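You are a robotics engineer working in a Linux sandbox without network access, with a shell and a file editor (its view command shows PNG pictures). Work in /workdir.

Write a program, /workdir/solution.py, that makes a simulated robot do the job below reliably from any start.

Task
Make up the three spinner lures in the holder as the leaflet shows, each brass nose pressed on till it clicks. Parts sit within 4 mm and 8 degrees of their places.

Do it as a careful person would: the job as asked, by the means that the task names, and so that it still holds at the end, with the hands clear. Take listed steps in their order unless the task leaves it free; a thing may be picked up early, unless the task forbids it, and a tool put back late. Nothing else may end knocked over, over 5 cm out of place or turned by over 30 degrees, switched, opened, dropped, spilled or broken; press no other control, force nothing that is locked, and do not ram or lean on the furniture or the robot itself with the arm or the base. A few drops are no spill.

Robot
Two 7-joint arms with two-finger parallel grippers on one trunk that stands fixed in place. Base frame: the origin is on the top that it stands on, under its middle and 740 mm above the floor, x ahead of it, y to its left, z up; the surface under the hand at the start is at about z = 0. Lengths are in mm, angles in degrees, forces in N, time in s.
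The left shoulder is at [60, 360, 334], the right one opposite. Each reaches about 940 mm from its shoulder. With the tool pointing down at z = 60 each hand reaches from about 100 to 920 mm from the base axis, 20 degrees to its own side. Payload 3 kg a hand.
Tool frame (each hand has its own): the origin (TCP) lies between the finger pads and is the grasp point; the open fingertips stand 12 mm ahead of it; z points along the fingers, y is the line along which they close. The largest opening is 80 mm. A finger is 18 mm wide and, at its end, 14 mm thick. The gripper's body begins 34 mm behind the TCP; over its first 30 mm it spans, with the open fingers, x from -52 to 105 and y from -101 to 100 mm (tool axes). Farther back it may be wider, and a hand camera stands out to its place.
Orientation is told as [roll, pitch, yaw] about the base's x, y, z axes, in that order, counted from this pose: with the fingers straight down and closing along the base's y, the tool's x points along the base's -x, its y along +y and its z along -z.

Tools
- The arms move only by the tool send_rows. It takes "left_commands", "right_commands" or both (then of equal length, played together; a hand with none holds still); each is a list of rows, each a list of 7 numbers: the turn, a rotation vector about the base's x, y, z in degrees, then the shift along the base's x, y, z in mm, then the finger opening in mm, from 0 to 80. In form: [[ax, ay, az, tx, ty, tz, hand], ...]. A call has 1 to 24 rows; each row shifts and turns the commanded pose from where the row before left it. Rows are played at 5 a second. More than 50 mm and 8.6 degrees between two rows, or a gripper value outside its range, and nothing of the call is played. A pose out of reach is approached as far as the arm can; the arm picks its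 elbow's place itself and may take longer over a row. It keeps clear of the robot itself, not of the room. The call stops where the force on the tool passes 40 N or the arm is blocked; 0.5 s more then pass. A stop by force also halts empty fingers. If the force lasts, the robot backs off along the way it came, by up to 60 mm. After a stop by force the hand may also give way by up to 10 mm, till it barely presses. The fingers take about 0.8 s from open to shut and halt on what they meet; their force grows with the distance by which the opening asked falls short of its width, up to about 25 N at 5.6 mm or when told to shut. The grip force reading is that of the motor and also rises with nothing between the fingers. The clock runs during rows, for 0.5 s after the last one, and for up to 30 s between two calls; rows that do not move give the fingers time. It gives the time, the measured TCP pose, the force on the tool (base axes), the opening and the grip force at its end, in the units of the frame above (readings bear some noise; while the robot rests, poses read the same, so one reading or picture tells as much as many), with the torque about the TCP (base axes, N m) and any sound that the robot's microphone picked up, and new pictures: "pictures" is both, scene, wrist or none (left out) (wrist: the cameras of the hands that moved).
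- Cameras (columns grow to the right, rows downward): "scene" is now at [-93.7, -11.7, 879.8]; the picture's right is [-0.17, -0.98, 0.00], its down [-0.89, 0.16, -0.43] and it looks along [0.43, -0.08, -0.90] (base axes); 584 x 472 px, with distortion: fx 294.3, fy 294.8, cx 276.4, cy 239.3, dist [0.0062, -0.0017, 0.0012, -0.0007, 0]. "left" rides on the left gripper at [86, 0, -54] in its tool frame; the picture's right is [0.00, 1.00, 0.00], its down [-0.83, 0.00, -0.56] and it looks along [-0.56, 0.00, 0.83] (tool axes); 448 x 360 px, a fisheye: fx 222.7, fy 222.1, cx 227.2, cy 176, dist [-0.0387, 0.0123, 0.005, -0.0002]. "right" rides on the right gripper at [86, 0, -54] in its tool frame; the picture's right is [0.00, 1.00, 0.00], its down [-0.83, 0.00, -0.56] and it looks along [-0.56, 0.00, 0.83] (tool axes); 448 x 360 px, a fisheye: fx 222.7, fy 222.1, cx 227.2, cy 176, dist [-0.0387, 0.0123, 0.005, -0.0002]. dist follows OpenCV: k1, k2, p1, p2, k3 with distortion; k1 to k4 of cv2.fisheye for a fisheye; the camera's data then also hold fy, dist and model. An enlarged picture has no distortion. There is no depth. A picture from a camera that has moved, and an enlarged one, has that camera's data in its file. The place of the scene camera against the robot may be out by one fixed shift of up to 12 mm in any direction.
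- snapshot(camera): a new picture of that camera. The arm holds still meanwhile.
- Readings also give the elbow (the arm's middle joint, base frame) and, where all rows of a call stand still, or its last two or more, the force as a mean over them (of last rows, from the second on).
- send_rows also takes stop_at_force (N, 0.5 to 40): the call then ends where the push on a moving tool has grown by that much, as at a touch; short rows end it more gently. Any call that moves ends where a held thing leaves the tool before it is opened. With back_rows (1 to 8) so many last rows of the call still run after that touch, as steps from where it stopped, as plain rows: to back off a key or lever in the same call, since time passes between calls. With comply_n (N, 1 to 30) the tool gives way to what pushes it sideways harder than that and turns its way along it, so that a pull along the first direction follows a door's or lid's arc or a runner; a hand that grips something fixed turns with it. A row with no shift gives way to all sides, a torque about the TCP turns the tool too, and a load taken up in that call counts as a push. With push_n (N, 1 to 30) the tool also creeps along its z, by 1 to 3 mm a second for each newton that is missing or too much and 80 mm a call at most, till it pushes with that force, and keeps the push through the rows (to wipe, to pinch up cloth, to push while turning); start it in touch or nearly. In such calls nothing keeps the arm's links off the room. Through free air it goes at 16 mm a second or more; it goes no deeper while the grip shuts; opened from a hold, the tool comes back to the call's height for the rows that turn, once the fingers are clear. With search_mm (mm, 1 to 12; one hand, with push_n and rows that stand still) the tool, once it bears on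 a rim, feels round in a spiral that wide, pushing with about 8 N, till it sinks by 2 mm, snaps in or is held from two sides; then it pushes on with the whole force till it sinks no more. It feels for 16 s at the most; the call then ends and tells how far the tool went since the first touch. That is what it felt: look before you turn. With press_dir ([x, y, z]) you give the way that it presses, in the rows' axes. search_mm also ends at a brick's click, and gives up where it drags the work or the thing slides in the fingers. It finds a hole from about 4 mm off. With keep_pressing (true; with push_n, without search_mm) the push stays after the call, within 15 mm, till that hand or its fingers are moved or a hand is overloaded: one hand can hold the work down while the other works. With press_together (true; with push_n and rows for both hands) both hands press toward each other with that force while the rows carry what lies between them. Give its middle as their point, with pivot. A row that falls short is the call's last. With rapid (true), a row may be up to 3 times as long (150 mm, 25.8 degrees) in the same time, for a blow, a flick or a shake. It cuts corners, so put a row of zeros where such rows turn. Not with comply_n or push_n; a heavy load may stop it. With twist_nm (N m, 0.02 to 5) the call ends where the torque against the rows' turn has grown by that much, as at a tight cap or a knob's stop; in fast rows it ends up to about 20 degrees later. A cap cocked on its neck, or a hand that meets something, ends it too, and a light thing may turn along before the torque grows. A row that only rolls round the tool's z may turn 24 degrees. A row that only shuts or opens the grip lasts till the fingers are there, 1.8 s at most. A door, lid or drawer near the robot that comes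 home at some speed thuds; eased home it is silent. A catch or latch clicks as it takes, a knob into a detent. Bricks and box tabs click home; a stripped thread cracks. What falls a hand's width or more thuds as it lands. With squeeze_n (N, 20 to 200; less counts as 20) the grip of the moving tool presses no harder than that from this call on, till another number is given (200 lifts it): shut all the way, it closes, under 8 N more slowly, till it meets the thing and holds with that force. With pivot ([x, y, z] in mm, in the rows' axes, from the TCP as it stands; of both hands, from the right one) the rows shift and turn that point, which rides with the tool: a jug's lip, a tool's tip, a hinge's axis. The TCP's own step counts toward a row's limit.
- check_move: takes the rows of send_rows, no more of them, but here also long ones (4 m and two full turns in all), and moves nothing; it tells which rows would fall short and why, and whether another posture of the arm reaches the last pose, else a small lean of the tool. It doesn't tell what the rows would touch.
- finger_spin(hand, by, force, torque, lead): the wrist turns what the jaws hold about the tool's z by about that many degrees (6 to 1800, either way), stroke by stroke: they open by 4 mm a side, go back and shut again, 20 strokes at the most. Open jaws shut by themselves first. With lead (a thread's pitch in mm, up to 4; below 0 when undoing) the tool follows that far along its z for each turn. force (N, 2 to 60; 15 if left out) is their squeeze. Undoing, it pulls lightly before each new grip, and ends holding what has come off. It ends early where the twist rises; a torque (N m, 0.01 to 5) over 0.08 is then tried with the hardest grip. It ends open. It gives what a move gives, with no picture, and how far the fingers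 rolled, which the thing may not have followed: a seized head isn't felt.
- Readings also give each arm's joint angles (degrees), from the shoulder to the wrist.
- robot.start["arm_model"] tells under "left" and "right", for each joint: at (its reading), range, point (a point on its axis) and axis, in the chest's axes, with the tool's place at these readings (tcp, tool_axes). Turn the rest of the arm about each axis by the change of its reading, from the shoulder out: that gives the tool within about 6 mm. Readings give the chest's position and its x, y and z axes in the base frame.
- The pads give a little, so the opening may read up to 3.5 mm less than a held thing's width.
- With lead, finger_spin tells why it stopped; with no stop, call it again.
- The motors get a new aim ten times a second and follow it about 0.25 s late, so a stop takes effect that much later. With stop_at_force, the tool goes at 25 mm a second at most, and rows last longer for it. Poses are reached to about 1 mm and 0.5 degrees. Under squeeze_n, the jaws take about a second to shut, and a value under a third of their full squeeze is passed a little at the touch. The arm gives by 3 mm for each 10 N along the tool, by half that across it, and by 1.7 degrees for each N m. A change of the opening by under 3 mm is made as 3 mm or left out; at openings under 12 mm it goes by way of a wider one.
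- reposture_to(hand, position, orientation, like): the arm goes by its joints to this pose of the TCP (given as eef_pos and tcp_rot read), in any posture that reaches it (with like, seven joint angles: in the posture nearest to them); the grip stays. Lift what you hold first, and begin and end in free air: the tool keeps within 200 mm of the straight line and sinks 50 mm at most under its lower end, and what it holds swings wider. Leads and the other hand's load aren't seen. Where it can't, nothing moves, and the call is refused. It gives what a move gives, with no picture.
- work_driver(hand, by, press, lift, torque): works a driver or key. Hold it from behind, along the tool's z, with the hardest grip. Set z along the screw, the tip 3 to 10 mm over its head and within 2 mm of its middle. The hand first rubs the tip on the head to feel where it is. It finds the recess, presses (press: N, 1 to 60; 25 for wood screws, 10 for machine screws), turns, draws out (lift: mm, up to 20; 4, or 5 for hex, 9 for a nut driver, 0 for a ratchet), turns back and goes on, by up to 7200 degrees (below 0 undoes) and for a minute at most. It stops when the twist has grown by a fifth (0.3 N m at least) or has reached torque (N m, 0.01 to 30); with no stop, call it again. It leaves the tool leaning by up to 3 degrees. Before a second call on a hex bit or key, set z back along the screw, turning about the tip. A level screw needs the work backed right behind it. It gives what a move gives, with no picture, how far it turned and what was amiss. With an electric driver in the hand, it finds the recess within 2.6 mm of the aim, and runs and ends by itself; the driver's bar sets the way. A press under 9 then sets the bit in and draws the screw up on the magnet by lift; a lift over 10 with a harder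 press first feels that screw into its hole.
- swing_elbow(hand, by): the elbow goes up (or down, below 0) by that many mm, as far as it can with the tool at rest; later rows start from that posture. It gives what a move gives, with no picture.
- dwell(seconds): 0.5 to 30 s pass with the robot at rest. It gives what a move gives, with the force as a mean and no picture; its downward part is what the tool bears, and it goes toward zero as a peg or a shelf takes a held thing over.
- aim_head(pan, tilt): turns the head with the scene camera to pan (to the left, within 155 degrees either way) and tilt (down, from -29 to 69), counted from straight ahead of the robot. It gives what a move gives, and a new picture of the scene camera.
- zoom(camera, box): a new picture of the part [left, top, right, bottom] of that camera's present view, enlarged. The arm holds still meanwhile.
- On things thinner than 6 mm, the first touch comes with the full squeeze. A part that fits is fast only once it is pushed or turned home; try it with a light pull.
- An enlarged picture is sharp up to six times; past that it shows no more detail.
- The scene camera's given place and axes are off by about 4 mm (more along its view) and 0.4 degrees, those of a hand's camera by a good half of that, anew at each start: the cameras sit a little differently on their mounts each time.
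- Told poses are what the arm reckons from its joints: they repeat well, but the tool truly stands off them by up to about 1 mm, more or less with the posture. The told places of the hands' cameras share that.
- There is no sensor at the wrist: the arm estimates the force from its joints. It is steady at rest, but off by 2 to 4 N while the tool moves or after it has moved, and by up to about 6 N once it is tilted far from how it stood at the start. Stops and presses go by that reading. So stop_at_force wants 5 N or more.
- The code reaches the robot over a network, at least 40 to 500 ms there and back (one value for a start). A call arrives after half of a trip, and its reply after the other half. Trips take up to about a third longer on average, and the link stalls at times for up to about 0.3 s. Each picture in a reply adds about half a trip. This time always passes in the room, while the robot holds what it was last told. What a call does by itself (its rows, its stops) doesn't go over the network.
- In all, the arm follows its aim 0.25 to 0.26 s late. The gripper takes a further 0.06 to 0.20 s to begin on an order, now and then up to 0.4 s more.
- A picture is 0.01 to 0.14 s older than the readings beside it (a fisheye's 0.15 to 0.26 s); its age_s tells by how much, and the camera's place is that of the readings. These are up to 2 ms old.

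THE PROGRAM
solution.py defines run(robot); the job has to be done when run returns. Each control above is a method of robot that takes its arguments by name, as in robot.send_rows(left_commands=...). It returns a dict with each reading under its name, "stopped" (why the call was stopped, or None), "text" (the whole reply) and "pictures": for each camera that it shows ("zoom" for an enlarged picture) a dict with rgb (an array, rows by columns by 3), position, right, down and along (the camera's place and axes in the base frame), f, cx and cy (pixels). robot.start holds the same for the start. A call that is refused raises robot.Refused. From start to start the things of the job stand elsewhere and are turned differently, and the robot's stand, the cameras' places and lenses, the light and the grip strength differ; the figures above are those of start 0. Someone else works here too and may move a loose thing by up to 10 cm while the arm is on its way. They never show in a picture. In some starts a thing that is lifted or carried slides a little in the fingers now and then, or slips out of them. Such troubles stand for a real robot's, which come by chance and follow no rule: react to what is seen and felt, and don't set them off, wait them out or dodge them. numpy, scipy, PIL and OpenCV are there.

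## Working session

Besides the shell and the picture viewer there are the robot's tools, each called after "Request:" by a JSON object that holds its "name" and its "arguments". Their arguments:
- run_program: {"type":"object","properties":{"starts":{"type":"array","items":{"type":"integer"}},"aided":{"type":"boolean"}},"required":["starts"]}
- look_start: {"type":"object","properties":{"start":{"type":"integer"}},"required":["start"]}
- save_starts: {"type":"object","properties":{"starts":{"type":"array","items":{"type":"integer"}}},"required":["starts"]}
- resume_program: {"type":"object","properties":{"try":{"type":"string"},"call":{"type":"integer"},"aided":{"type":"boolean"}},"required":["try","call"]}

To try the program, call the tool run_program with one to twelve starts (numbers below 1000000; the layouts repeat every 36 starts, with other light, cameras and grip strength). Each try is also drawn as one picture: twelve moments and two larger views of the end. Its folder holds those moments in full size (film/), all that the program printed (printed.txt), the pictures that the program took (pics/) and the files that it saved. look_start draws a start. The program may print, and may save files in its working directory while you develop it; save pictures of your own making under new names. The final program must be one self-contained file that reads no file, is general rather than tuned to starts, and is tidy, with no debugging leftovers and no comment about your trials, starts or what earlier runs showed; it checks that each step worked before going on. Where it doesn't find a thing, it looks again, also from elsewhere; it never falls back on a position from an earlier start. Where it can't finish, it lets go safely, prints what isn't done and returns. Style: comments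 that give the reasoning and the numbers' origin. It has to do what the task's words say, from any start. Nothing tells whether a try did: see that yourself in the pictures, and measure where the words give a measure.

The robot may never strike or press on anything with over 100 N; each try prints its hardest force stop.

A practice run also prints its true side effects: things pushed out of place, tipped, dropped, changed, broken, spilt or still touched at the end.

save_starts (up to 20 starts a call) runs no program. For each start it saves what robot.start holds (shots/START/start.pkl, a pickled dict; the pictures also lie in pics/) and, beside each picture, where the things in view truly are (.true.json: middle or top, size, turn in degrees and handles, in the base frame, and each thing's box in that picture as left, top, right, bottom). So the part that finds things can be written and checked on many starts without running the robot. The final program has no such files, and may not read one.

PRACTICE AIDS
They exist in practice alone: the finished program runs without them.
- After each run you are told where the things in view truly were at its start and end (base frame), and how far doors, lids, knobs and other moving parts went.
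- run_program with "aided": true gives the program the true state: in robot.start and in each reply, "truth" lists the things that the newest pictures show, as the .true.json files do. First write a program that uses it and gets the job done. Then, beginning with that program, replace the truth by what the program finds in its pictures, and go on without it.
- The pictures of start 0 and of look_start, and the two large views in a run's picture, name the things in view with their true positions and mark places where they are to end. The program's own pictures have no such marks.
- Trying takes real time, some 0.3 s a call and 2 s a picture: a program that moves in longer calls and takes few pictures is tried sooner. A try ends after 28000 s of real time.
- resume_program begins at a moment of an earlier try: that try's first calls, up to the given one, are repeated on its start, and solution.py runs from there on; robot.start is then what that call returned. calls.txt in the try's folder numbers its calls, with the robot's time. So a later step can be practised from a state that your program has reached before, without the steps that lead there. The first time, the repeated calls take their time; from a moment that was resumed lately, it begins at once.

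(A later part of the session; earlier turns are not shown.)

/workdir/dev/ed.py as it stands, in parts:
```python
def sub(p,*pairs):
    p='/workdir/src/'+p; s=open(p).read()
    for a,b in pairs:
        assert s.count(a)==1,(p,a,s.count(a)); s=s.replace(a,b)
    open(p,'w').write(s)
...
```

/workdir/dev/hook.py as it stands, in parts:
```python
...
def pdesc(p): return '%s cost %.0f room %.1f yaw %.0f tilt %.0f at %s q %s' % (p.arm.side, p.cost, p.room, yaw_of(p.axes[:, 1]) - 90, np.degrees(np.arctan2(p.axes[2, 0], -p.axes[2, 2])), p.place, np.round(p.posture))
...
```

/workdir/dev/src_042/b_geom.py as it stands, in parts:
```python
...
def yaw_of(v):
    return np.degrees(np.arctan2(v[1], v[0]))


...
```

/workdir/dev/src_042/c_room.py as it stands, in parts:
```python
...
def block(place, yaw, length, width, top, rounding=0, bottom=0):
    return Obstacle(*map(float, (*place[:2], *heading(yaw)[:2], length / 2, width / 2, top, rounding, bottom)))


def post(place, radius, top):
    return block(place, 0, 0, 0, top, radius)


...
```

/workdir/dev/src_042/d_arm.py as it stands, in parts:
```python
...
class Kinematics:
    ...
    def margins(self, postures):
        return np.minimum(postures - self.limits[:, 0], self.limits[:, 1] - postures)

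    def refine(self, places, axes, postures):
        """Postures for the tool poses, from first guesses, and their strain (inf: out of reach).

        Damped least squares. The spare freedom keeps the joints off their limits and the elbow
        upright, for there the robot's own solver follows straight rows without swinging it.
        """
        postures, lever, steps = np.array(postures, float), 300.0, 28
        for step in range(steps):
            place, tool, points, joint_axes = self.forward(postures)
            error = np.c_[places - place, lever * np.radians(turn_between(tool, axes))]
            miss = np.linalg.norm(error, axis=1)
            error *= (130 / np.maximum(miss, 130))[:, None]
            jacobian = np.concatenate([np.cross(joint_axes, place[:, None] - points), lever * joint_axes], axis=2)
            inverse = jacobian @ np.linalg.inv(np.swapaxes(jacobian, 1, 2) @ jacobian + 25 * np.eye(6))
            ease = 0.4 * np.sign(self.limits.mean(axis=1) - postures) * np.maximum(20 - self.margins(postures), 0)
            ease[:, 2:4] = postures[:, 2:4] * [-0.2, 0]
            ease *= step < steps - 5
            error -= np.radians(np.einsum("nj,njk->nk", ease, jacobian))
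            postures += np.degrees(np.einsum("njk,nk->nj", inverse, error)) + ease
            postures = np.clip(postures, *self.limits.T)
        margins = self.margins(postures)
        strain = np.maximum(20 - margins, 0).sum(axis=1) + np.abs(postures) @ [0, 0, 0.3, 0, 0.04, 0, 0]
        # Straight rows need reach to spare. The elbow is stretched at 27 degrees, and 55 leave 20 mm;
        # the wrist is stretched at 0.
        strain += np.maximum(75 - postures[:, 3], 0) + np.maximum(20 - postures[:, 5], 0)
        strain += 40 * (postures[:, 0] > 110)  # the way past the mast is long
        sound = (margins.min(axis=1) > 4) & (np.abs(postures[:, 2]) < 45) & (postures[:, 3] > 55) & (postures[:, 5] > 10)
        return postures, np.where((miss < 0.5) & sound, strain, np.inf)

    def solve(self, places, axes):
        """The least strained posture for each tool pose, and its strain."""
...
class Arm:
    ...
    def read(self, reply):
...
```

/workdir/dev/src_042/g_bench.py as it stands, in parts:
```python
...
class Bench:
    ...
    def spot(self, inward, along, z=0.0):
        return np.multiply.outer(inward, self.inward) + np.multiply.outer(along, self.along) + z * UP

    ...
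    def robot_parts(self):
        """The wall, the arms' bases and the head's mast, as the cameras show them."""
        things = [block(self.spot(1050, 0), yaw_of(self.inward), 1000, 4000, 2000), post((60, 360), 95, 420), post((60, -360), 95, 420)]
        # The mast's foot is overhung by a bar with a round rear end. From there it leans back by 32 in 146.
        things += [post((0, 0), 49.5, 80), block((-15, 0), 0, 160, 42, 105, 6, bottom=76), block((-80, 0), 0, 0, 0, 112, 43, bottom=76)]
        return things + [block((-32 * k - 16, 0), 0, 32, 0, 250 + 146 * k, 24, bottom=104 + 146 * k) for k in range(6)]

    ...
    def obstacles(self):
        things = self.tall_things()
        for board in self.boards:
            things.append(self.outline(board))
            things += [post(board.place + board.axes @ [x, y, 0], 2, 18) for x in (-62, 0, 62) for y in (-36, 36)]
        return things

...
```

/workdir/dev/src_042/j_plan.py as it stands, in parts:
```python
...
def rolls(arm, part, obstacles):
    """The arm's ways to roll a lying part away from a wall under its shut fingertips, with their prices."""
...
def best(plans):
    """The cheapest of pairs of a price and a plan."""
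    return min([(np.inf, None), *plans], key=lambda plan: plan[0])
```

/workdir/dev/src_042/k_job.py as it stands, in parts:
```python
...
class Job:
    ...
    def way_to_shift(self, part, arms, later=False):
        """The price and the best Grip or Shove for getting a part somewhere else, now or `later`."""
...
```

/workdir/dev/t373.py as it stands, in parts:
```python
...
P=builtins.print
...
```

Request:
{"name": "run_program", "arguments": {"starts": [373], "aided": true}}

```text
start 373: the program ran to its end; ended at 209 s after 105 calls; force stops 0; side effects: none; picture: runs/043_start373/film.png
truly, at the start (base frame, mm): yellow lure body middle [380.0, -110.0, 49.0], turned -50.0 degrees; big red bead middle [289.0, -262.0, 7.0], turned -3.0 degrees; gold propeller middle [191.0, 41.0, 17.0], turned -122.0 degrees; green lure body middle [313.0, -31.0, 49.0], turned -50.0 degrees; big orange bead middle [115.0, -99.0, 7.0], turned 17.0 degrees; silver propeller middle [385.0, -7.0, 5.0], turned -27.0 degrees; small white bead middle [262.0, -400.0, 6.0], turned 106.0 degrees; blue lure body middle [347.0, -70.0, 49.0], turned -50.0 degrees; big pink bead middle [279.0, 56.0, 7.0], turned -179.0 degrees; gold propeller middle [148.0, 108.0, 17.0], turned -171.0 degrees; brass nose middle [555.0, -388.0, 7.0], turned -129.0 degrees; brass nose middle [225.0, 17.0, 19.0], turned -9.0 degrees; brass nose middle [543.0, -209.0, 7.0], turned -94.0 degrees; leaflet middle [560.0, 9.0, 133.0], turned -44.0 degrees; bead board middle [477.0, -279.0, 9.0], turned -45.0 degrees; lure body rack middle [347.0, -70.0, 9.0], turned -50.0 degrees
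truly, at the end (base frame, mm): yellow lure body middle [380.0, -110.0, 49.0], turned -50.0 degrees; big red bead middle [289.0, -262.0, 7.0], turned -3.0 degrees; gold propeller middle [191.0, 41.0, 17.0], turned -122.0 degrees; green lure body middle [313.0, -31.0, 49.0], turned -50.0 degrees; big orange bead middle [115.0, -99.0, 7.0], turned 17.0 degrees; silver propeller middle [385.0, -7.0, 5.0], turned -27.0 degrees; blue lure body middle [347.0, -70.0, 49.0], turned -50.0 degrees; big pink bead middle [279.0, 56.0, 7.0], turned -179.0 degrees; gold propeller middle [148.0, 108.0, 17.0], turned -171.0 degrees; brass nose middle [555.0, -388.0, 7.0], turned -129.0 degrees; brass nose middle [225.0, 17.0, 19.0], turned -9.0 degrees; brass nose middle [543.0, -209.0, 7.0], turned -94.0 degrees
7.   2. -95.] got [ 12.   0. -12.  -0.   1.   0.  -1.] | down err 0.6 0.2 dq 28 F3 | side err 0.5 0.3 dq 6 F4 | side err 1.3 0.3 dq 13 F0 | up err 1.4 0.3 dq 36 F2 low [  47.   13.    1.  156.  121.    2. -133.] sv 30
FAIL no arm finds a way there [ 68.   7.   1. 156.  -0.  16.  15.] [ 60.   1. -10. 167.  88.   2. -96.]
FAIL no arm finds a way there [ 59.   5.   0. 160.  -0.  15.  33.] [ 60.   1. -10. 167.  88.   2. -96.]
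FAIL no arm finds a way there [ 71.   5.   0. 160.  -0.  15. -75.] [ 60.   1. -10. 167.  88.   2. -96.]
FAIL no arm finds a way there [  78.    7.   -0.  156.    0.   16. -116.] [ 60.   1. -10. 167.  88.   2. -96.]
FAIL no arm finds a way there [ 61.   3.   0. 164.  -0.  14.  55.] [ 60.   1. -10. 167.  88.   2. -96.]
FAIL no arm finds a way there [ 62.   9.  -1. 154. -44.  14.  97.] [ 60.   1. -10. 167.  88.   2. -96.]
FAIL no arm finds a way there [ 59.   1.   0. 167.  -0.  12.  49.] [ 60.   1. -10. 167.  88.   2. -96.]
FAIL no arm finds a way there [  35.    2.   -0.  160. -144.    7.  -26.] [ 60.   1. -10. 167.  88.   2. -96.]
plan [  28.    7.   35.  156.  151.   -8. -153.] got [ 0. -1.  2.  1. -6.  1.  8.] | down err 0.2 0.2 dq 40 F3 | side err 0.4 0.2 dq 7 F2 | side err 0.5 0.2 dq 21 F3 | up err 0.5 0.2 dq 36 F3 low [  72.   13.   -6.  156.  145.    1. -142.] sv 33
plan [  71.    0.   -0.  167.    0.   12. -117.] got [-12.  -0.  12.   0.  -1.  -0.   1.] | down err 0.3 0.1 dq 12 F3 | side err 0.8 0.1 dq 4 F1 | side err 0.9 0.1 dq 7 F3 | up err 0.4 0.1 dq 14 F1 low [  71.   10.   -0.  166.    0.    4. -117.] sv 40
plan [ 84.  16. -13. 161.  82. -20.  -7.] got [ 2. -0. -2.  0. -1.  1.  1.] | down err 0.3 0.3 dq 26 F2 | side err 0.5 0.3 dq 8 F3 | side err 1.1 0.3 dq 17 F4 | up err 1.2 0.3 dq 18 F3 low [ 75.  23.  -8. 164.  53. -25.  20.] sv 41
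plan [  75.   -1.    3.  170.   97.    2. -105.] got [ 4. -0. -4.  0. -1.  0.  1.] | down err 0.7 0.2 dq 36 F4 | side err 0.6 0.2 dq 8 F6 | side err 0.6 0.2 dq 16 F2 | up err 0.8 0.2 dq 40 F2 low [  71.   11.    2.  159.  132.    3. -145.] sv 31
plan [ 57.  -1.  -0. 169.  -0.  12.   7.] got [-1. -0.  1.  0.  1.  0. -1.] | down err 0.3 0.2 dq 11 F3 | side err 0.7 0.2 dq 4 F2 | side err 0.3 0.2 dq 9 F2 | up err 0.7 0.2 dq 11 F1 low [ 56.  10.  -0. 167.   0.   3.   7.] sv 37
plan [ 70.   6.  -1. 159.   0.  16.  11.] got [ 0.  0. -0. -0.  1.  0. -0.] | down err 0.7 0.2 dq 8 F3 | side err 0.5 0.2 dq 4 F2 | side err 0.7 0.3 dq 8 F1 | up err 0.3 0.2 dq 9 F4 low [ 70.  14.  -0. 157.   0.   8.  11.] sv 58
```

```bash
cd /workdir; cat runs/043_start373/printed.txt | cut -c1-260
```

```text
FAIL no arm finds a way there [ 63.   7. -22. 163. 125. -10. -63.] [ 69.  25.  -2. 126.   2.  29.  36.]
plan [  82.   -1.    0.  169.  113.   -1. -109.] got [-8. -0.  8.  0.  1.  0. -1.] | down err 0.3 0.2 dq 35 F3 | side err 0.5 0.2 dq 8 F3 | side err 0.4 0.2 dq 15 F3 | up err 0.3 0.2 dq 38 F2 low [  76.   11.   -2.  159.  147.    3. -152.] sv 33
FAIL no arm finds a way there [ 40.  -1.  -0. 169.  -0.  12.   6.] [  78.   -1.    4.  168.  114.   -1. -111.]
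plan [ 49.   1.   2. 167.  87.   2. -95.] got [ 12.   0. -12.  -0.   1.   0.  -1.] | down err 0.6 0.2 dq 28 F3 | side err 0.5 0.3 dq 6 F4 | side err 1.3 0.3 dq 13 F0 | up err 1.4 0.3 dq 36 F2 low [  47.   13.    1.  156.  121.    2. -133.] sv 30
FAIL no arm finds a way there [ 68.   7.   1. 156.  -0.  16.  15.] [ 60.   1. -10. 167.  88.   2. -96.]
FAIL no arm finds a way there [ 59.   5.   0. 160.  -0.  15.  33.] [ 60.   1. -10. 167.  88.   2. -96.]
FAIL no arm finds a way there [ 71.   5.   0. 160.  -0.  15. -75.] [ 60.   1. -10. 167.  88.   2. -96.]
FAIL no arm finds a way there [  78.    7.   -0.  156.    0.   16. -116.] [ 60.   1. -10. 167.  88.   2. -96.]
FAIL no arm finds a way there [ 61.   3.   0. 164.  -0.  14.  55.] [ 60.   1. -10. 167.  88.   2. -96.]
FAIL no arm finds a way there [ 62.   9.  -1. 154. -44.  14.  97.] [ 60.   1. -10. 167.  88.   2. -96.]
FAIL no arm finds a way there [ 59.   1.   0. 167.  -0.  12.  49.] [ 60.   1. -10. 167.  88.   2. -96.]
FAIL no arm finds a way there [  35.    2.   -0.  160. -144.    7.  -26.] [ 60.   1. -10. 167.  88.   2. -96.]
plan [  28.    7.   35.  156.  151.   -8. -153.] got [ 0. -1.  2.  1. -6.  1.  8.] | down err 0.2 0.2 dq 40 F3 | side err 0.4 0.2 dq 7 F2 | side err 0.5 0.2 dq 21 F3 | up err 0.5 0.2 dq 36 F3 low [  72.   13.   -6.  156.  145.    1. -142.] sv 33
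plan [  71.    0.   -0.  167.    0.   12. -117.] got [-12.  -0.  12.   0.  -1.  -0.   1.] | down err 0.3 0.1 dq 12 F3 | side err 0.8 0.1 dq 4 F1 | side err 0.9 0.1 dq 7 F3 | up err 0.4 0.1 dq 14 F1 low [  71.   10.   -0.  166.    0.    4. -117.] sv 40
plan [ 84.  16. -13. 161.  82. -20.  -7.] got [ 2. -0. -2.  0. -1.  1.  1.] | down err 0.3 0.3 dq 26 F2 | side err 0.5 0.3 dq 8 F3 | side err 1.1 0.3 dq 17 F4 | up err 1.2 0.3 dq 18 F3 low [ 75.  23.  -8. 164.  53. -25.  20.] sv 41
plan [  75.   -1.    3.  170.   97.    2. -105.] got [ 4. -0. -4.  0. -1.  0.  1.] | down err 0.7 0.2 dq 36 F4 | side err 0.6 0.2 dq 8 F6 | side err 0.6 0.2 dq 16 F2 | up err 0.8 0.2 dq 40 F2 low [  71.   11.    2.  159.  132.    3. -145.] sv 31
plan [ 57.  -1.  -0. 169.  -0.  12.   7.] got [-1. -0.  1.  0.  1.  0. -1.] | down err 0.3 0.2 dq 11 F3 | side err 0.7 0.2 dq 4 F2 | side err 0.3 0.2 dq 9 F2 | up err 0.7 0.2 dq 11 F1 low [ 56.  10.  -0. 167.   0.   3.   7.] sv 37
plan [ 70.   6.  -1. 159.   0.  16.  11.] got [ 0.  0. -0. -0.  1.  0. -0.] | down err 0.7 0.2 dq 8 F3 | side err 0.5 0.2 dq 4 F2 | side err 0.7 0.3 dq 8 F1 | up err 0.3 0.2 dq 9 F4 low [ 70.  14.  -0. 157.   0.   8.  11.] sv 58
```

```bash
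cd /workdir; cat dev/ed.py; python - <<'E'
exec(open('/workdir/dev/ed.py').read())
sub('d_arm.py',
("""        sound = (margins.min(axis=1) > 4) & (np.abs(postures[:, 2]) < 45) & (postures[:, 3] > 55) & (postures[:, 5] > 10)
""","""        sound = (margins.min(axis=1) > 4) & (np.abs(postures[:, 2]) < 45) & (postures[:, 3] > 55)
        # A stretched wrist has to swing widely for a small move, unless it bends in the plane of the arm.
        sound &= postures[:, 5] > np.where(np.abs(postures[:, 4]) < 30, -5, 10)
"""))
E
cat >> dev/t373.py <<'E'
t=time.process_time()
for arm in sc.arms:
    price,plan=job.way_to_shift(part,[arm]); P(arm.side,price,type(plan).__name__,plan and pdesc(plan.pose),time.process_time()-t)
    P(' rolls',best(rolls(arm,part,sc.obstacles(arm,[part])))[0])
E
timeout 300 python dev/t373.py
```

```text
def sub(p,*pairs):
    p='/workdir/src/'+p; s=open(p).read()
    for a,b in pairs:
        assert s.count(a)==1,(p,a,s.count(a)); s=s.replace(a,b)
    open(p,'w').write(s)
def between(p,a,b,new):
    p='/workdir/src/'+p; s=open(p).read(); i=s.index(a); j=s.index(b,i) if b else len(s); open(p,'w').write(s[:i]+new+s[j:])
[ 275.1  -149.15    0.  ] [(array([ 477.55, -280.38,    0.  ]), np.float64(-44.96137536186207)), (array([125.75,  60.02,   0.  ]), np.float64(-51.87877887429619))]
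[[ 0.04 -0.45  0.89]
 [-0.08  0.89  0.46]
 [-1.   -0.09 -0.  ]]
[214.53  -0.86   6.33] 60
left (2, -3.5, 0) yaw -243 24 [[  39.   26.   19.  142. -153.   11.  -35.]] [29.97] [inf] [('15.0', [742.0, 742.0], 2000.0)] [4.12]
left (2, -7, 0) yaw -243 24 [[  38.   26.   20.  141. -152.   11.  -37.]] [29.02] [inf] [('15.0', [742.0, 742.0], 2000.0)] [7.56]
left (2, 7, 0) yaw -63 -12 [[ 55.  27.  20. 155.  43. -16. -33.]] [inf] [inf] [('15.0', [742.0, 742.0], 2000.0)] [6.4]
left (2, 7, 0) yaw -63 0 [[ 69.  22.  -1. 153.   6.   5.  -1.]] [15.54] [10.24] [('15.0', [742.0, 742.0], 2000.0)] [5.59]
left 180.02993703539846 Grip left cost 80 room 3.7 yaw -63 tilt 0 nw [152 160] q [ 68.  14.  -2. 155.   2.  11.   2.] 2.03053749
 rolls 96.17041414211651
right inf NoneType None 3.5234541320000003
 rolls inf
```

View /workdir/runs/043_start373/film.png

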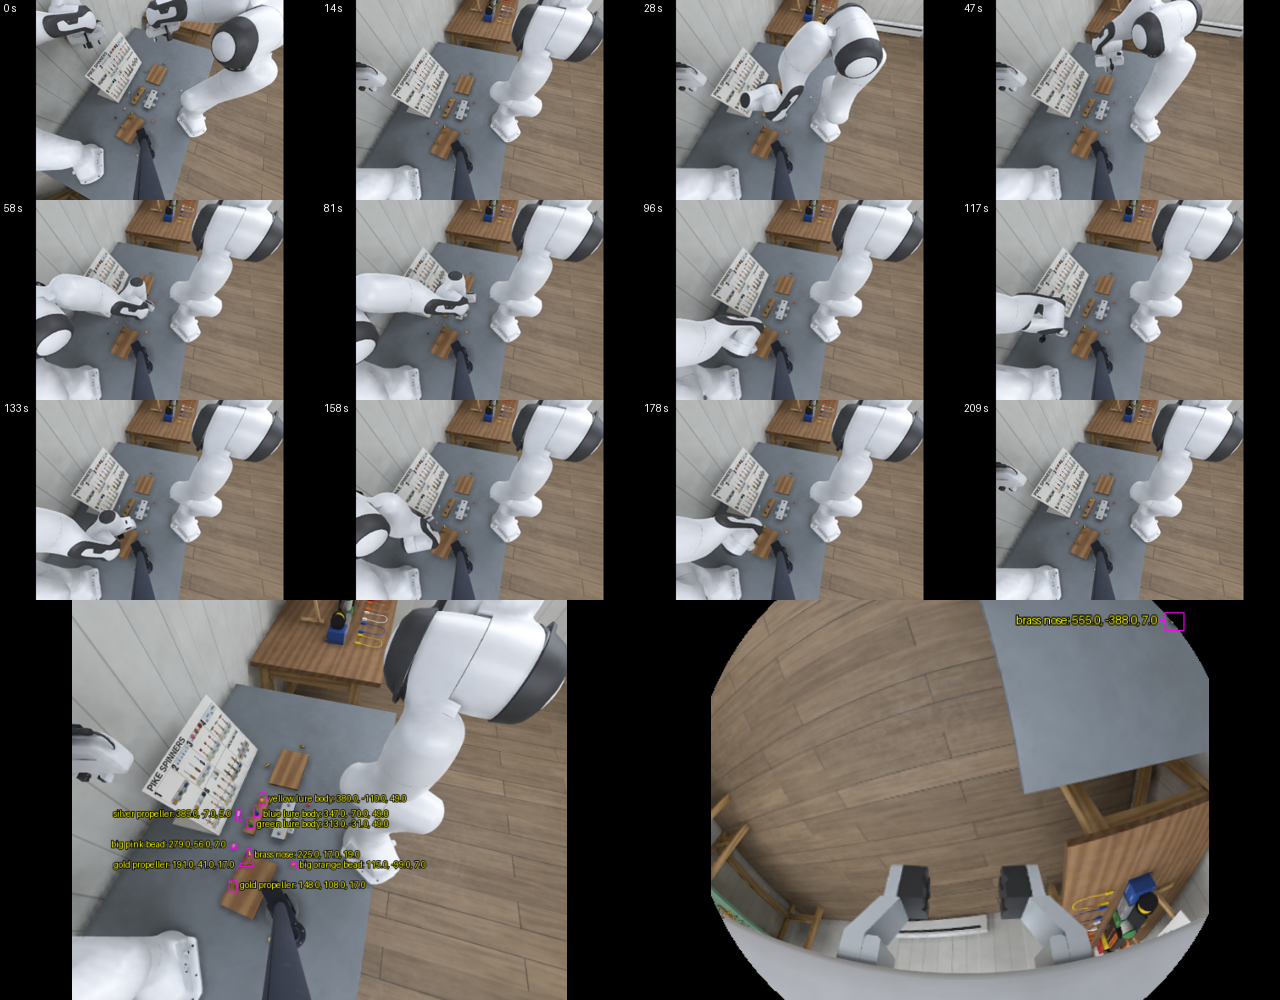

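```bash
cd /workdir; python - <<'E'
exec(open('/workdir/dev/ed.py').read())
sub('g_bench.py',
("""        things = [block(self.spot(1050, 0), yaw_of(self.inward), 1000, 4000, 2000), post((60, 360), 95, 420), post((60, -360), 95, 420)]
""","""        things = [block(self.spot(1050, 0), yaw_of(self.inward), 1000, 4000, 2000)]
        for y in (-360, 360):
            things += [post((60, y), 95, 420), block((-30, y), 0, 130, 190, 140)]
"""))
E
./mk.sh dev/hook.py; (timeout 3000 python dev/sim.py 0-20:0 > /tmp/sim_a.txt 2>&1 &)
```

```text
(no output)
```

Request:
{"name": "run_program", "arguments": {"starts": [409,369,342,343,360,361,362,363], "aided": true}}

```text
start 409: the program ran to its end; ended at 4310 s after 1709 calls; force stops 0; side effects: sp nose0 is still touched; picture: runs/044_start409/film.png
truly, at the start (base frame, mm): yellow lure body middle [380.0, -110.0, 49.0], turned -50.0 degrees; big red bead middle [289.0, -262.0, 7.0], turned -3.0 degrees; gold propeller middle [191.0, 41.0, 17.0], turned -122.0 degrees; small black bead middle [239.0, 137.0, 6.0], turned 98.0 degrees; green lure body middle [313.0, -31.0, 49.0], turned -50.0 degrees; silver propeller middle [385.0, -7.0, 5.0], turned -27.0 degrees; small white bead middle [262.0, -400.0, 6.0], turned 106.0 degrees; blue lure body middle [347.0, -70.0, 49.0], turned -50.0 degrees; big pink bead middle [279.0, 56.0, 7.0], turned -179.0 degrees; gold propeller middle [148.0, 108.0, 17.0], turned -171.0 degrees; brass nose middle [555.0, -388.0, 7.0], turned -129.0 degrees; brass nose middle [225.0, 17.0, 19.0], turned -9.0 degrees; brass nose middle [543.0, -209.0, 7.0], turned -94.0 degrees; leaflet middle [560.0, 9.0, 133.0], turned -44.0 degrees; bead board middle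 [477.0, -279.0, 9.0], turned -45.0 degrees; lure body rack middle [347.0, -70.0, 9.0], turned -50.0 degrees
truly, at the end (base frame, mm): yellow lure body middle [233.0, -106.0, 51.0], turned 12.0 degrees; big red bead middle [233.0, -105.0, 53.0], turned -97.0 degrees; gold propeller middle [234.0, -106.0, 65.0], turned 134.0 degrees; small black bead middle [234.0, -105.0, 76.0], turned 160.0 degrees; green lure body middle [276.0, -149.0, 51.0], turned -141.0 degrees; big orange bead middle [276.0, -148.0, 53.0], turned 6.0 degrees; silver propeller middle [276.0, -149.0, 65.0], turned -44.0 degrees; small white bead middle [275.0, -149.0, 76.0], turned 136.0 degrees; blue lure body middle [318.0, -191.0, 51.0], turned -24.0 degrees; big pink bead middle [317.0, -192.0, 53.0], turned -146.0 degrees; gold propeller middle [318.0, -192.0, 65.0], turned 135.0 degrees; brass nose middle [573.0, -404.0, 57.0], turned -4.0 degrees; brass nose middle [233.0, -106.0, 96.0], turned 135.0 degrees; brass nose middle [543.0, -209.0, 7.0], turned -94.0 degrees; bead board middle [477.0, -279.0, 9.0], turned -45.0 degrees; leaflet middle [560.0, 9.0, 133.0], turned -44.0 degrees
no arm finds a way there
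sweeping the yellow small bead out into the open
no arm finds a way there
sweeping the yellow small bead out into the open
no arm finds a way there
sweeping the yellow small bead out into the open
no arm finds a way there
sweeping the yellow small bead out into the open
no arm finds a way there
sweeping the yellow small bead out into the open
no arm finds a way there
sweeping the yellow small bead out into the open
no arm finds a way there
sweeping the yellow small bead out into the open
no arm finds a way there
sweeping the yellow small bead out into the open
no arm finds a way there
sweeping the yellow small bead out into the open
no arm finds a way there
sweeping the yellow small bead out into the open
no arm finds a way there
sweeping the yellow small bead out into the open
no arm finds a way there
sweeping the yellow small bead out into the open
no arm finds a way there
sweeping the yellow small bead out into the open
no arm finds a way there
sweeping the yellow small bead out into the open
no arm finds a way there
sweeping the yellow small bead out into the open
no arm finds a way there
sweeping the yellow small bead out into the open
no arm finds a way there
sweeping the yellow small bead out into the open
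no arm finds a way there
sweeping the yellow small bead out into the open
no arm finds a way there
sweeping the yellow small bead out into the open
no arm finds a way there
sweeping the yellow small bead out into the open
no arm finds a way there
sweeping the yellow small bead out into the open
no arm finds a way there
sweeping the yellow small bead out into the open
no arm finds a way there
sweeping the yellow small bead out into the open
no arm finds a way there
sweeping the yellow small bead out into the open
no arm finds a way there
the fingers missed the propeller
the propeller is no longer where it was
no arm finds a way there
no arm finds a way there
no arm finds a way there
no arm finds a way there
no arm finds a way there
no arm finds a way there
no arm finds a way there
no arm finds a way there
no arm finds a way there
no arm finds a way there
no arm finds a way there
no arm finds a way there
no arm finds a way there
no arm finds a way there
no arm finds a way there
no arm finds a way there
CAP

start 369: the program ran to its end; ended at 1574 s after 910 calls; force stops 0; side effects: none; picture: runs/044_start369/film.png
truly, at the start (base frame, mm): yellow lure body middle [494.0, -200.0, 49.0], turned -53.0 degrees; big red bead middle [464.0, -424.0, 7.0], turned 24.0 degrees; gold propeller middle [141.0, -84.0, 5.0], turned 105.0 degrees; small black bead middle [296.0, -253.0, 6.0], turned -121.0 degrees; green lure body middle [431.0, -117.0, 49.0], turned -53.0 degrees; big orange bead middle [353.0, -30.0, 7.0], turned 64.0 degrees; silver propeller middle [561.0, -165.0, 5.0], turned 114.0 degrees; small white bead middle [362.0, -149.0, 6.0], turned 177.0 degrees; blue lure body middle [462.0, -159.0, 49.0], turned -53.0 degrees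; big pink bead middle [694.0, -343.0, 7.0], turned -179.0 degrees; gold propeller middle [338.0, -102.0, 5.0], turned 92.0 degrees; small yellow bead middle [421.0, -208.0, 6.0], turned 153.0 degrees; brass nose middle [505.0, -443.0, 7.0], turned 64.0 degrees; brass nose middle [312.0, 78.0, 7.0], turned -11.0 degrees; brass nose middle [436.0, -238.0, 7.0], turned 86.0 degrees; leaflet middle [604.0, 45.0, 133.0], turned -47.0 degrees
truly, at the end (base frame, mm): yellow lure body middle [304.0, -177.0, 51.0], turned -65.0 degrees; big red bead middle [304.0, -177.0, 53.0], turned 100.0 degrees; gold propeller middle [389.0, -262.0, 65.0], turned -45.0 degrees; small black bead middle [303.0, -177.0, 76.0], turned -97.0 degrees; green lure body middle [346.0, -219.0, 51.0], turned -65.0 degrees; big orange bead middle [346.0, -219.0, 53.0], turned -176.0 degrees; silver propeller middle [346.0, -220.0, 65.0], turned 135.0 degrees; small white bead middle [346.0, -220.0, 76.0], turned 47.0 degrees; blue lure body middle [389.0, -262.0, 51.0], turned 56.0 degrees; big pink bead middle [389.0, -261.0, 53.0], turned -163.0 degrees; gold propeller middle [303.0, -177.0, 65.0], turned -45.0 degrees; small yellow bead middle [389.0, -261.0, 76.0], turned -88.0 degrees; brass nose middle [346.0, -219.0, 96.0], turned -42.0 degrees; brass nose middle [389.0, -262.0, 96.0], turned -41.0 degrees; brass nose middle [304.0, -177.0, 96.0], turned -48.0 degrees
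the fingers missed the small bead
The yellow lure is done.
The green lure is done.
The blue lure is done.

start 342: the program ran to its end; ended at 1308 s after 807 calls; force stops 0; side effects: none; picture: runs/044_start342/film.png
truly, at the start (base frame, mm): yellow lure body middle [417.0, 102.0, 49.0], turned -142.0 degrees; big red bead middle [365.0, 332.0, 7.0], turned -137.0 degrees; gold propeller middle [582.0, 300.0, 17.0], turned -144.0 degrees; small black bead middle [400.0, 38.0, 6.0], turned 93.0 degrees; green lure body middle [499.0, 166.0, 49.0], turned -142.0 degrees; big orange bead middle [297.0, 274.0, 7.0], turned 22.0 degrees; silver propeller middle [421.0, 283.0, 5.0], turned 163.0 degrees; small white bead middle [316.0, 103.0, 6.0], turned -91.0 degrees; blue lure body middle [458.0, 134.0, 49.0], turned -142.0 degrees; big pink bead middle [385.0, -6.0, 7.0], turned 82.0 degrees; gold propeller middle [457.0, 433.0, 5.0], turned -20.0 degrees; small yellow bead middle [257.0, 152.0, 6.0], turned -142.0 degrees; brass nose middle [97.0, 61.0, 7.0], turned -11.0 degrees; brass nose middle [605.0, 457.0, 7.0], turned 5.0 degrees; leaflet middle [591.0, -28.0, 133.0], turned -134.0 degrees; bead board middle [552.0, 338.0, 9.0], turned -132.0 degrees
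truly, at the end (base frame, mm): yellow lure body middle [388.0, 262.0, 51.0], turned -35.0 degrees; big red bead middle [388.0, 262.0, 53.0], turned 137.0 degrees; gold propeller middle [388.0, 262.0, 65.0], turned -135.0 degrees; small black bead middle [388.0, 261.0, 76.0], turned -100.0 degrees; green lure body middle [347.0, 219.0, 51.0], turned -34.0 degrees; big orange bead middle [346.0, 219.0, 53.0], turned 159.0 degrees; silver propeller middle [347.0, 219.0, 65.0], turned 45.0 degrees; small white bead middle [347.0, 219.0, 76.0], turned -92.0 degrees; blue lure body middle [304.0, 177.0, 51.0], turned -131.0 degrees; big pink bead middle [304.0, 176.0, 53.0], turned -69.0 degrees; gold propeller middle [303.0, 177.0, 65.0], turned -135.0 degrees; small yellow bead middle [304.0, 177.0, 76.0], turned 23.0 degrees; brass nose middle [347.0, 219.0, 96.0], turned 48.0 degrees; brass nose middle [304.0, 177.0, 96.0], turned -142.0 degrees
The yellow lure is done.
The green lure is done.
The blue lure is done.

start 343: the program ran to its end; ended at 1978 s after 1018 calls; force stops 0; side effects: none; picture: runs/044_start343/film.png
truly, at the start (base frame, mm): yellow lure body middle [504.0, -189.0, 49.0], turned -46.0 degrees; big red bead middle [270.0, -259.0, 7.0], turned 171.0 degrees; gold propeller middle [369.0, -76.0, 5.0], turned 78.0 degrees; small black bead middle [431.0, -32.0, 6.0], turned -44.0 degrees; green lure body middle [432.0, -113.0, 49.0], turned -46.0 degrees; big orange bead middle [223.0, -194.0, 7.0], turned 20.0 degrees; silver propeller middle [622.0, -284.0, 5.0], turned -11.0 degrees; small white bead middle [466.0, -402.0, 18.0], turned -176.0 degrees; blue lure body middle [468.0, -151.0, 49.0], turned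 -46.0 degrees; big pink bead middle [576.0, -474.0, 7.0], turned -121.0 degrees; gold propeller middle [295.0, 134.0, 5.0], turned 72.0 degrees; brass nose middle [584.0, -172.0, 7.0], turned -81.0 degrees; brass nose middle [321.0, -256.0, 7.0], turned 88.0 degrees; brass nose middle [453.0, -231.0, 7.0], turned -154.0 degrees; leaflet middle [655.0, -28.0, 133.0], turned -49.0 degrees; lure body rack middle [468.0, -151.0, 9.0], turned -46.0 degrees
truly, at the end (base frame, mm): yellow lure body middle [304.0, -177.0, 51.0], turned -60.0 degrees; big red bead middle [304.0, -177.0, 53.0], turned 146.0 degrees; gold propeller middle [305.0, -176.0, 65.0], turned -44.0 degrees; small black bead middle [305.0, -176.0, 76.0], turned 88.0 degrees; green lure body middle [346.0, -219.0, 51.0], turned -61.0 degrees; silver propeller middle [346.0, -219.0, 65.0], turned 137.0 degrees; small white bead middle [346.0, -219.0, 76.0], turned -55.0 degrees; blue lure body middle [389.0, -261.0, 51.0], turned -60.0 degrees; big pink bead middle [389.0, -260.0, 53.0], turned -76.0 degrees; gold propeller middle [390.0, -261.0, 65.0], turned -44.0 degrees; small yellow bead middle [388.0, -261.0, 76.0], turned 27.0 degrees; brass nose middle [346.0, -219.0, 96.0], turned 137.0 degrees; brass nose middle [304.0, -177.0, 96.0], turned 136.0 degrees; brass nose middle [389.0, -261.0, 96.0], turned 143.0 degrees
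sweeping the yellow small bead out into the open
the part has slipped from the fingers
the nose is no longer where it was
The yellow lure is done.
The green lure is done.
The blue lure is done.

start 360: the program ran to its end; ended at 486 s after 265 calls; force stops 0; side effects: none; picture: runs/044_start360/film.png
truly, at the start (base frame, mm): yellow lure body middle [454.0, -154.0, 49.0], turned -44.0 degrees; big red bead middle [602.0, -190.0, 7.0], turned 43.0 degrees; gold propeller middle [315.0, 41.0, 5.0], turned 32.0 degrees; small black bead middle [359.0, -1.0, 6.0], turned 41.0 degrees; green lure body middle [380.0, -81.0, 49.0], turned -44.0 degrees; big orange bead middle [103.0, -70.0, 7.0], turned 78.0 degrees; silver propeller middle [441.0, -252.0, 5.0], turned -116.0 degrees; small white bead middle [477.0, -222.0, 6.0], turned 151.0 degrees; blue lure body middle [417.0, -117.0, 49.0], turned -44.0 degrees; big pink bead middle [202.0, -143.0, 7.0], turned -101.0 degrees; gold propeller middle [361.0, -307.0, 5.0], turned 105.0 degrees; brass nose middle [569.0, -155.0, 7.0], turned 32.0 degrees; brass nose middle [147.0, -130.0, 7.0], turned -33.0 degrees; brass nose middle [695.0, -426.0, 7.0], turned 179.0 degrees; leaflet middle [640.0, -13.0, 133.0], turned -45.0 degrees; bead board middle [548.0, -350.0, 9.0], turned -45.0 degrees
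truly, at the end (base frame, mm): yellow lure body middle [454.0, -154.0, 49.0], turned -44.0 degrees; big red bead middle [602.0, -190.0, 7.0], turned 43.0 degrees; gold propeller middle [315.0, 41.0, 5.0], turned 32.0 degrees; small black bead middle [359.0, -1.0, 6.0], turned 41.0 degrees; green lure body middle [380.0, -81.0, 49.0], turned -44.0 degrees; big orange bead middle [276.0, 106.0, 7.0], turned 126.0 degrees; silver propeller middle [180.0, -12.0, 17.0], turned -30.0 degrees; small white bead middle [477.0, -222.0, 6.0], turned 151.0 degrees; blue lure body middle [417.0, -117.0, 49.0], turned -44.0 degrees; gold propeller middle [243.0, -32.0, 17.0], turned -60.0 degrees; small yellow bead middle [38.0, -54.0, 6.0], turned 83.0 degrees; brass nose middle [569.0, -155.0, 7.0], turned 32.0 degrees; brass nose middle [147.0, -130.0, 7.0], turned -33.0 degrees; brass nose middle [695.0, -426.0, 7.0], turned 179.0 degrees; bead board middle [216.0, -18.0, 9.0], turned -45.0 degrees; lure body rack middle [417.0, -117.0, 9.0], turned -44.0 degrees
ear way for the right arm
no clear way for the right arm
no clear way for the right arm
no clear way for the right arm
no clear way for the right arm
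no clear way for the right arm
no clear way for the right arm
no clear way for the right arm
no clear way for the right arm
no clear way for the right arm
no clear way for the right arm
no clear way for the right arm
no clear way for the right arm
no clear way for the right arm
no clear way for the right arm
no clear way for the right arm
no clear way for the right arm
no clear way for the right arm
no clear way for the right arm
no clear way for the right arm
no clear way for the right arm
no clear way for the right arm
no clear way for the right arm
no clear way for the right arm
no clear way for the right arm
no clear way for the right arm
no clear way for the right arm
no clear way for the right arm
no clear way for the right arm
no clear way for the right arm
no clear way for the right arm
no clear way for the right arm
no clear way for the right arm
no clear way for the right arm
no clear way for the right arm
no clear way for the right arm
no clear way for the right arm
no clear way for the right arm
no clear way for the right arm
no clear way for the right arm
no clear way for the right arm
no clear way for the right arm
no clear way for the right arm
no clear way for the right arm
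no clear way for the right arm
no clear way for the right arm
no clear way for the right arm
no clear way for the right arm
no clear way for the right arm
no clear way for the right arm
no clear way for the right arm
no clear way for the right arm
no clear way for the right arm
no clear way for the right arm
no clear way for the right arm
no clear way for the right arm
no clear way for the right arm
no clear way for the right arm
no clear way for the right arm
no clear way for the right arm
no clear way for the right arm
no clear way for the right arm
no clear way for the right arm
no clear way for the right arm
no clear way for the right arm
no clear way for the right arm
no clear way for the right arm
no clear way for the right arm
no clear way for the right arm
no clear way for the right arm
no clear way for the right arm
no clear way for the right arm
no clear way for the right arm
no clear way for the right arm
no clear way for the right arm
The yellow lure is not done: no clear way for the right arm.
The green lure is not done: no clear way for the right arm.
The blue lure is not done: no clear way for the right arm.

start 361: the program ran to its end; ended at 1531 s after 901 calls; force stops 0; side effects: none; picture: runs/044_start361/film.png
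truly, at the start (base frame, mm): yellow lure body middle [494.0, -199.0, 49.0], turned -45.0 degrees; big red bead middle [455.0, -350.0, 19.0], turned -17.0 degrees; gold propeller middle [105.0, -2.0, 5.0], turned 46.0 degrees; small black bead middle [172.0, -45.0, 18.0], turned 133.0 degrees; green lure body middle [420.0, -126.0, 49.0], turned -45.0 degrees; big orange bead middle [179.0, -90.0, 19.0], turned -21.0 degrees; silver propeller middle [444.0, -40.0, 5.0], turned -109.0 degrees; blue lure body middle [457.0, -163.0, 49.0], turned -45.0 degrees; big pink bead middle [486.0, -423.0, 19.0], turned -138.0 degrees; gold propeller middle [369.0, 1.0, 5.0], turned -176.0 degrees; small yellow bead middle [281.0, 68.0, 6.0], turned 34.0 degrees; brass nose middle [601.0, -193.0, 7.0], turned 84.0 degrees; brass nose middle [237.0, 32.0, 6.0], turned 65.0 degrees; brass nose middle [566.0, -208.0, 7.0], turned 24.0 degrees; leaflet middle [668.0, -30.0, 133.0], turned -47.0 degrees; bead board middle [467.0, -393.0, 9.0], turned -77.0 degrees
truly, at the end (base frame, mm): yellow lure body middle [304.0, -176.0, 51.0], turned 61.0 degrees; big red bead middle [304.0, -177.0, 53.0], turned 38.0 degrees; green lure body middle [347.0, -220.0, 51.0], turned -60.0 degrees; big orange bead middle [347.0, -220.0, 53.0], turned 120.0 degrees; silver propeller middle [347.0, -220.0, 65.0], turned -45.0 degrees; small white bead middle [347.0, -220.0, 76.0], turned -70.0 degrees; blue lure body middle [389.0, -261.0, 51.0], turned 60.0 degrees; big pink bead middle [389.0, -261.0, 53.0], turned -142.0 degrees; gold propeller middle [389.0, -262.0, 65.0], turned -44.0 degrees; small yellow bead middle [388.0, -261.0, 76.0], turned 64.0 degrees; brass nose middle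 [304.0, -176.0, 96.0], turned -45.0 degrees; brass nose middle [389.0, -261.0, 96.0], turned 138.0 degrees; brass nose middle [347.0, -220.0, 96.0], turned 143.0 degrees
the fingers missed the propeller
no room to take the propeller
sweeping the gold propeller out into the open
The yellow lure is done.
The green lure is done.
The blue lure is done.

start 362: the program ran to its end; ended at 1839 s after 1034 calls; force stops 0; side effects: none; picture: runs/044_start362/film.png
truly, at the start (base frame, mm): yellow lure body middle [410.0, 89.0, 49.0], turned -103.0 degrees; big red bead middle [262.0, -62.0, 7.0], turned 144.0 degrees; gold propeller middle [559.0, 182.0, 5.0], turned 55.0 degrees; small black bead middle [569.0, 129.0, 6.0], turned -139.0 degrees; green lure body middle [433.0, 190.0, 49.0], turned -103.0 degrees; big orange bead middle [421.0, 412.0, 7.0], turned -176.0 degrees; silver propeller middle [361.0, -55.0, 5.0], turned 77.0 degrees; small white bead middle [195.0, 266.0, 6.0], turned 169.0 degrees; blue lure body middle [422.0, 140.0, 49.0], turned -103.0 degrees; big pink bead middle [305.0, -42.0, 7.0], turned 86.0 degrees; gold propeller middle [410.0, 334.0, 5.0], turned -21.0 degrees; small yellow bead middle [615.0, 455.0, 6.0], turned -115.0 degrees; brass nose middle [371.0, 7.0, 7.0], turned 29.0 degrees; brass nose middle [543.0, 493.0, 7.0], turned -69.0 degrees; brass nose middle [480.0, 45.0, 7.0], turned -105.0 degrees; leaflet middle [621.0, -10.0, 133.0], turned -131.0 degrees
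truly, at the end (base frame, mm): yellow lure body middle [388.0, 262.0, 51.0], turned 151.0 degrees; big red bead middle [388.0, 262.0, 53.0], turned 7.0 degrees; gold propeller middle [305.0, 177.0, 65.0], turned -135.0 degrees; green lure body middle [346.0, 219.0, 51.0], turned 18.0 degrees; big orange bead middle [346.0, 219.0, 53.0], turned 139.0 degrees; silver propeller middle [346.0, 220.0, 65.0], turned 46.0 degrees; small white bead middle [346.0, 219.0, 76.0], turned -13.0 degrees; blue lure body middle [304.0, 176.0, 51.0], turned 138.0 degrees; big pink bead middle [304.0, 176.0, 53.0], turned -170.0 degrees; gold propeller middle [387.0, 262.0, 65.0], turned -134.0 degrees; small yellow bead middle [304.0, 176.0, 76.0], turned 154.0 degrees; brass nose middle [304.0, 176.0, 96.0], turned -137.0 degrees; brass nose middle [388.0, 262.0, 96.0], turned 42.0 degrees; brass nose middle [346.0, 219.0, 96.0], turned 48.0 degrees
no arm finds a way there
no arm finds a way there
no arm finds a way there
no arm finds a way there
no arm finds a way there
no arm finds a way there
no arm finds a way there
The yellow lure is done.
The green lure is done.
The blue lure is done.

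start 363: the program ran to its end; ended at 1329 s after 844 calls; force stops 0; side effects: none; picture: runs/044_start363/film.png
truly, at the start (base frame, mm): yellow lure body middle [477.0, -181.0, 49.0], turned -46.0 degrees; big red bead middle [557.0, -218.0, 7.0], turned 47.0 degrees; gold propeller middle [211.0, 140.0, 5.0], turned -19.0 degrees; green lure body middle [405.0, -106.0, 49.0], turned -46.0 degrees; big orange bead middle [326.0, 22.0, 7.0], turned -94.0 degrees; silver propeller middle [454.0, -467.0, 17.0], turned 178.0 degrees; small white bead middle [596.0, -250.0, 6.0], turned 115.0 degrees; blue lure body middle [441.0, -144.0, 49.0], turned -46.0 degrees; big pink bead middle [687.0, -339.0, 7.0], turned 70.0 degrees; gold propeller middle [492.0, -116.0, 5.0], turned 122.0 degrees; small yellow bead middle [252.0, -229.0, 6.0], turned 18.0 degrees; brass nose middle [493.0, -524.0, 19.0], turned 62.0 degrees; brass nose middle [371.0, -186.0, 6.0], turned -51.0 degrees; brass nose middle [330.0, -283.0, 7.0], turned 106.0 degrees; leaflet middle [645.0, -57.0, 133.0], turned -49.0 degrees; bead board middle [484.0, -440.0, 9.0], turned -79.0 degrees
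truly, at the end (base frame, mm): yellow lure body middle [304.0, -177.0, 51.0], turned -61.0 degrees; big red bead middle [303.0, -177.0, 53.0], turned 46.0 degrees; gold propeller middle [389.0, -262.0, 65.0], turned 135.0 degrees; green lure body middle [346.0, -220.0, 51.0], turned -61.0 degrees; big orange bead middle [346.0, -220.0, 53.0], turned 67.0 degrees; silver propeller middle [346.0, -219.0, 65.0], turned 135.0 degrees; small white bead middle [346.0, -219.0, 76.0], turned -96.0 degrees; blue lure body middle [389.0, -262.0, 51.0], turned -46.0 degrees; big pink bead middle [388.0, -262.0, 53.0], turned 161.0 degrees; gold propeller middle [304.0, -177.0, 65.0], turned -45.0 degrees; small yellow bead middle [389.0, -262.0, 76.0], turned -135.0 degrees; brass nose middle [389.0, -262.0, 96.0], turned -48.0 degrees; brass nose middle [346.0, -220.0, 96.0], turned 137.0 degrees; brass nose middle [304.0, -177.0, 96.0], turned 131.0 degrees
The yellow lure is done.
The green lure is done.
The blue lure is done.
```

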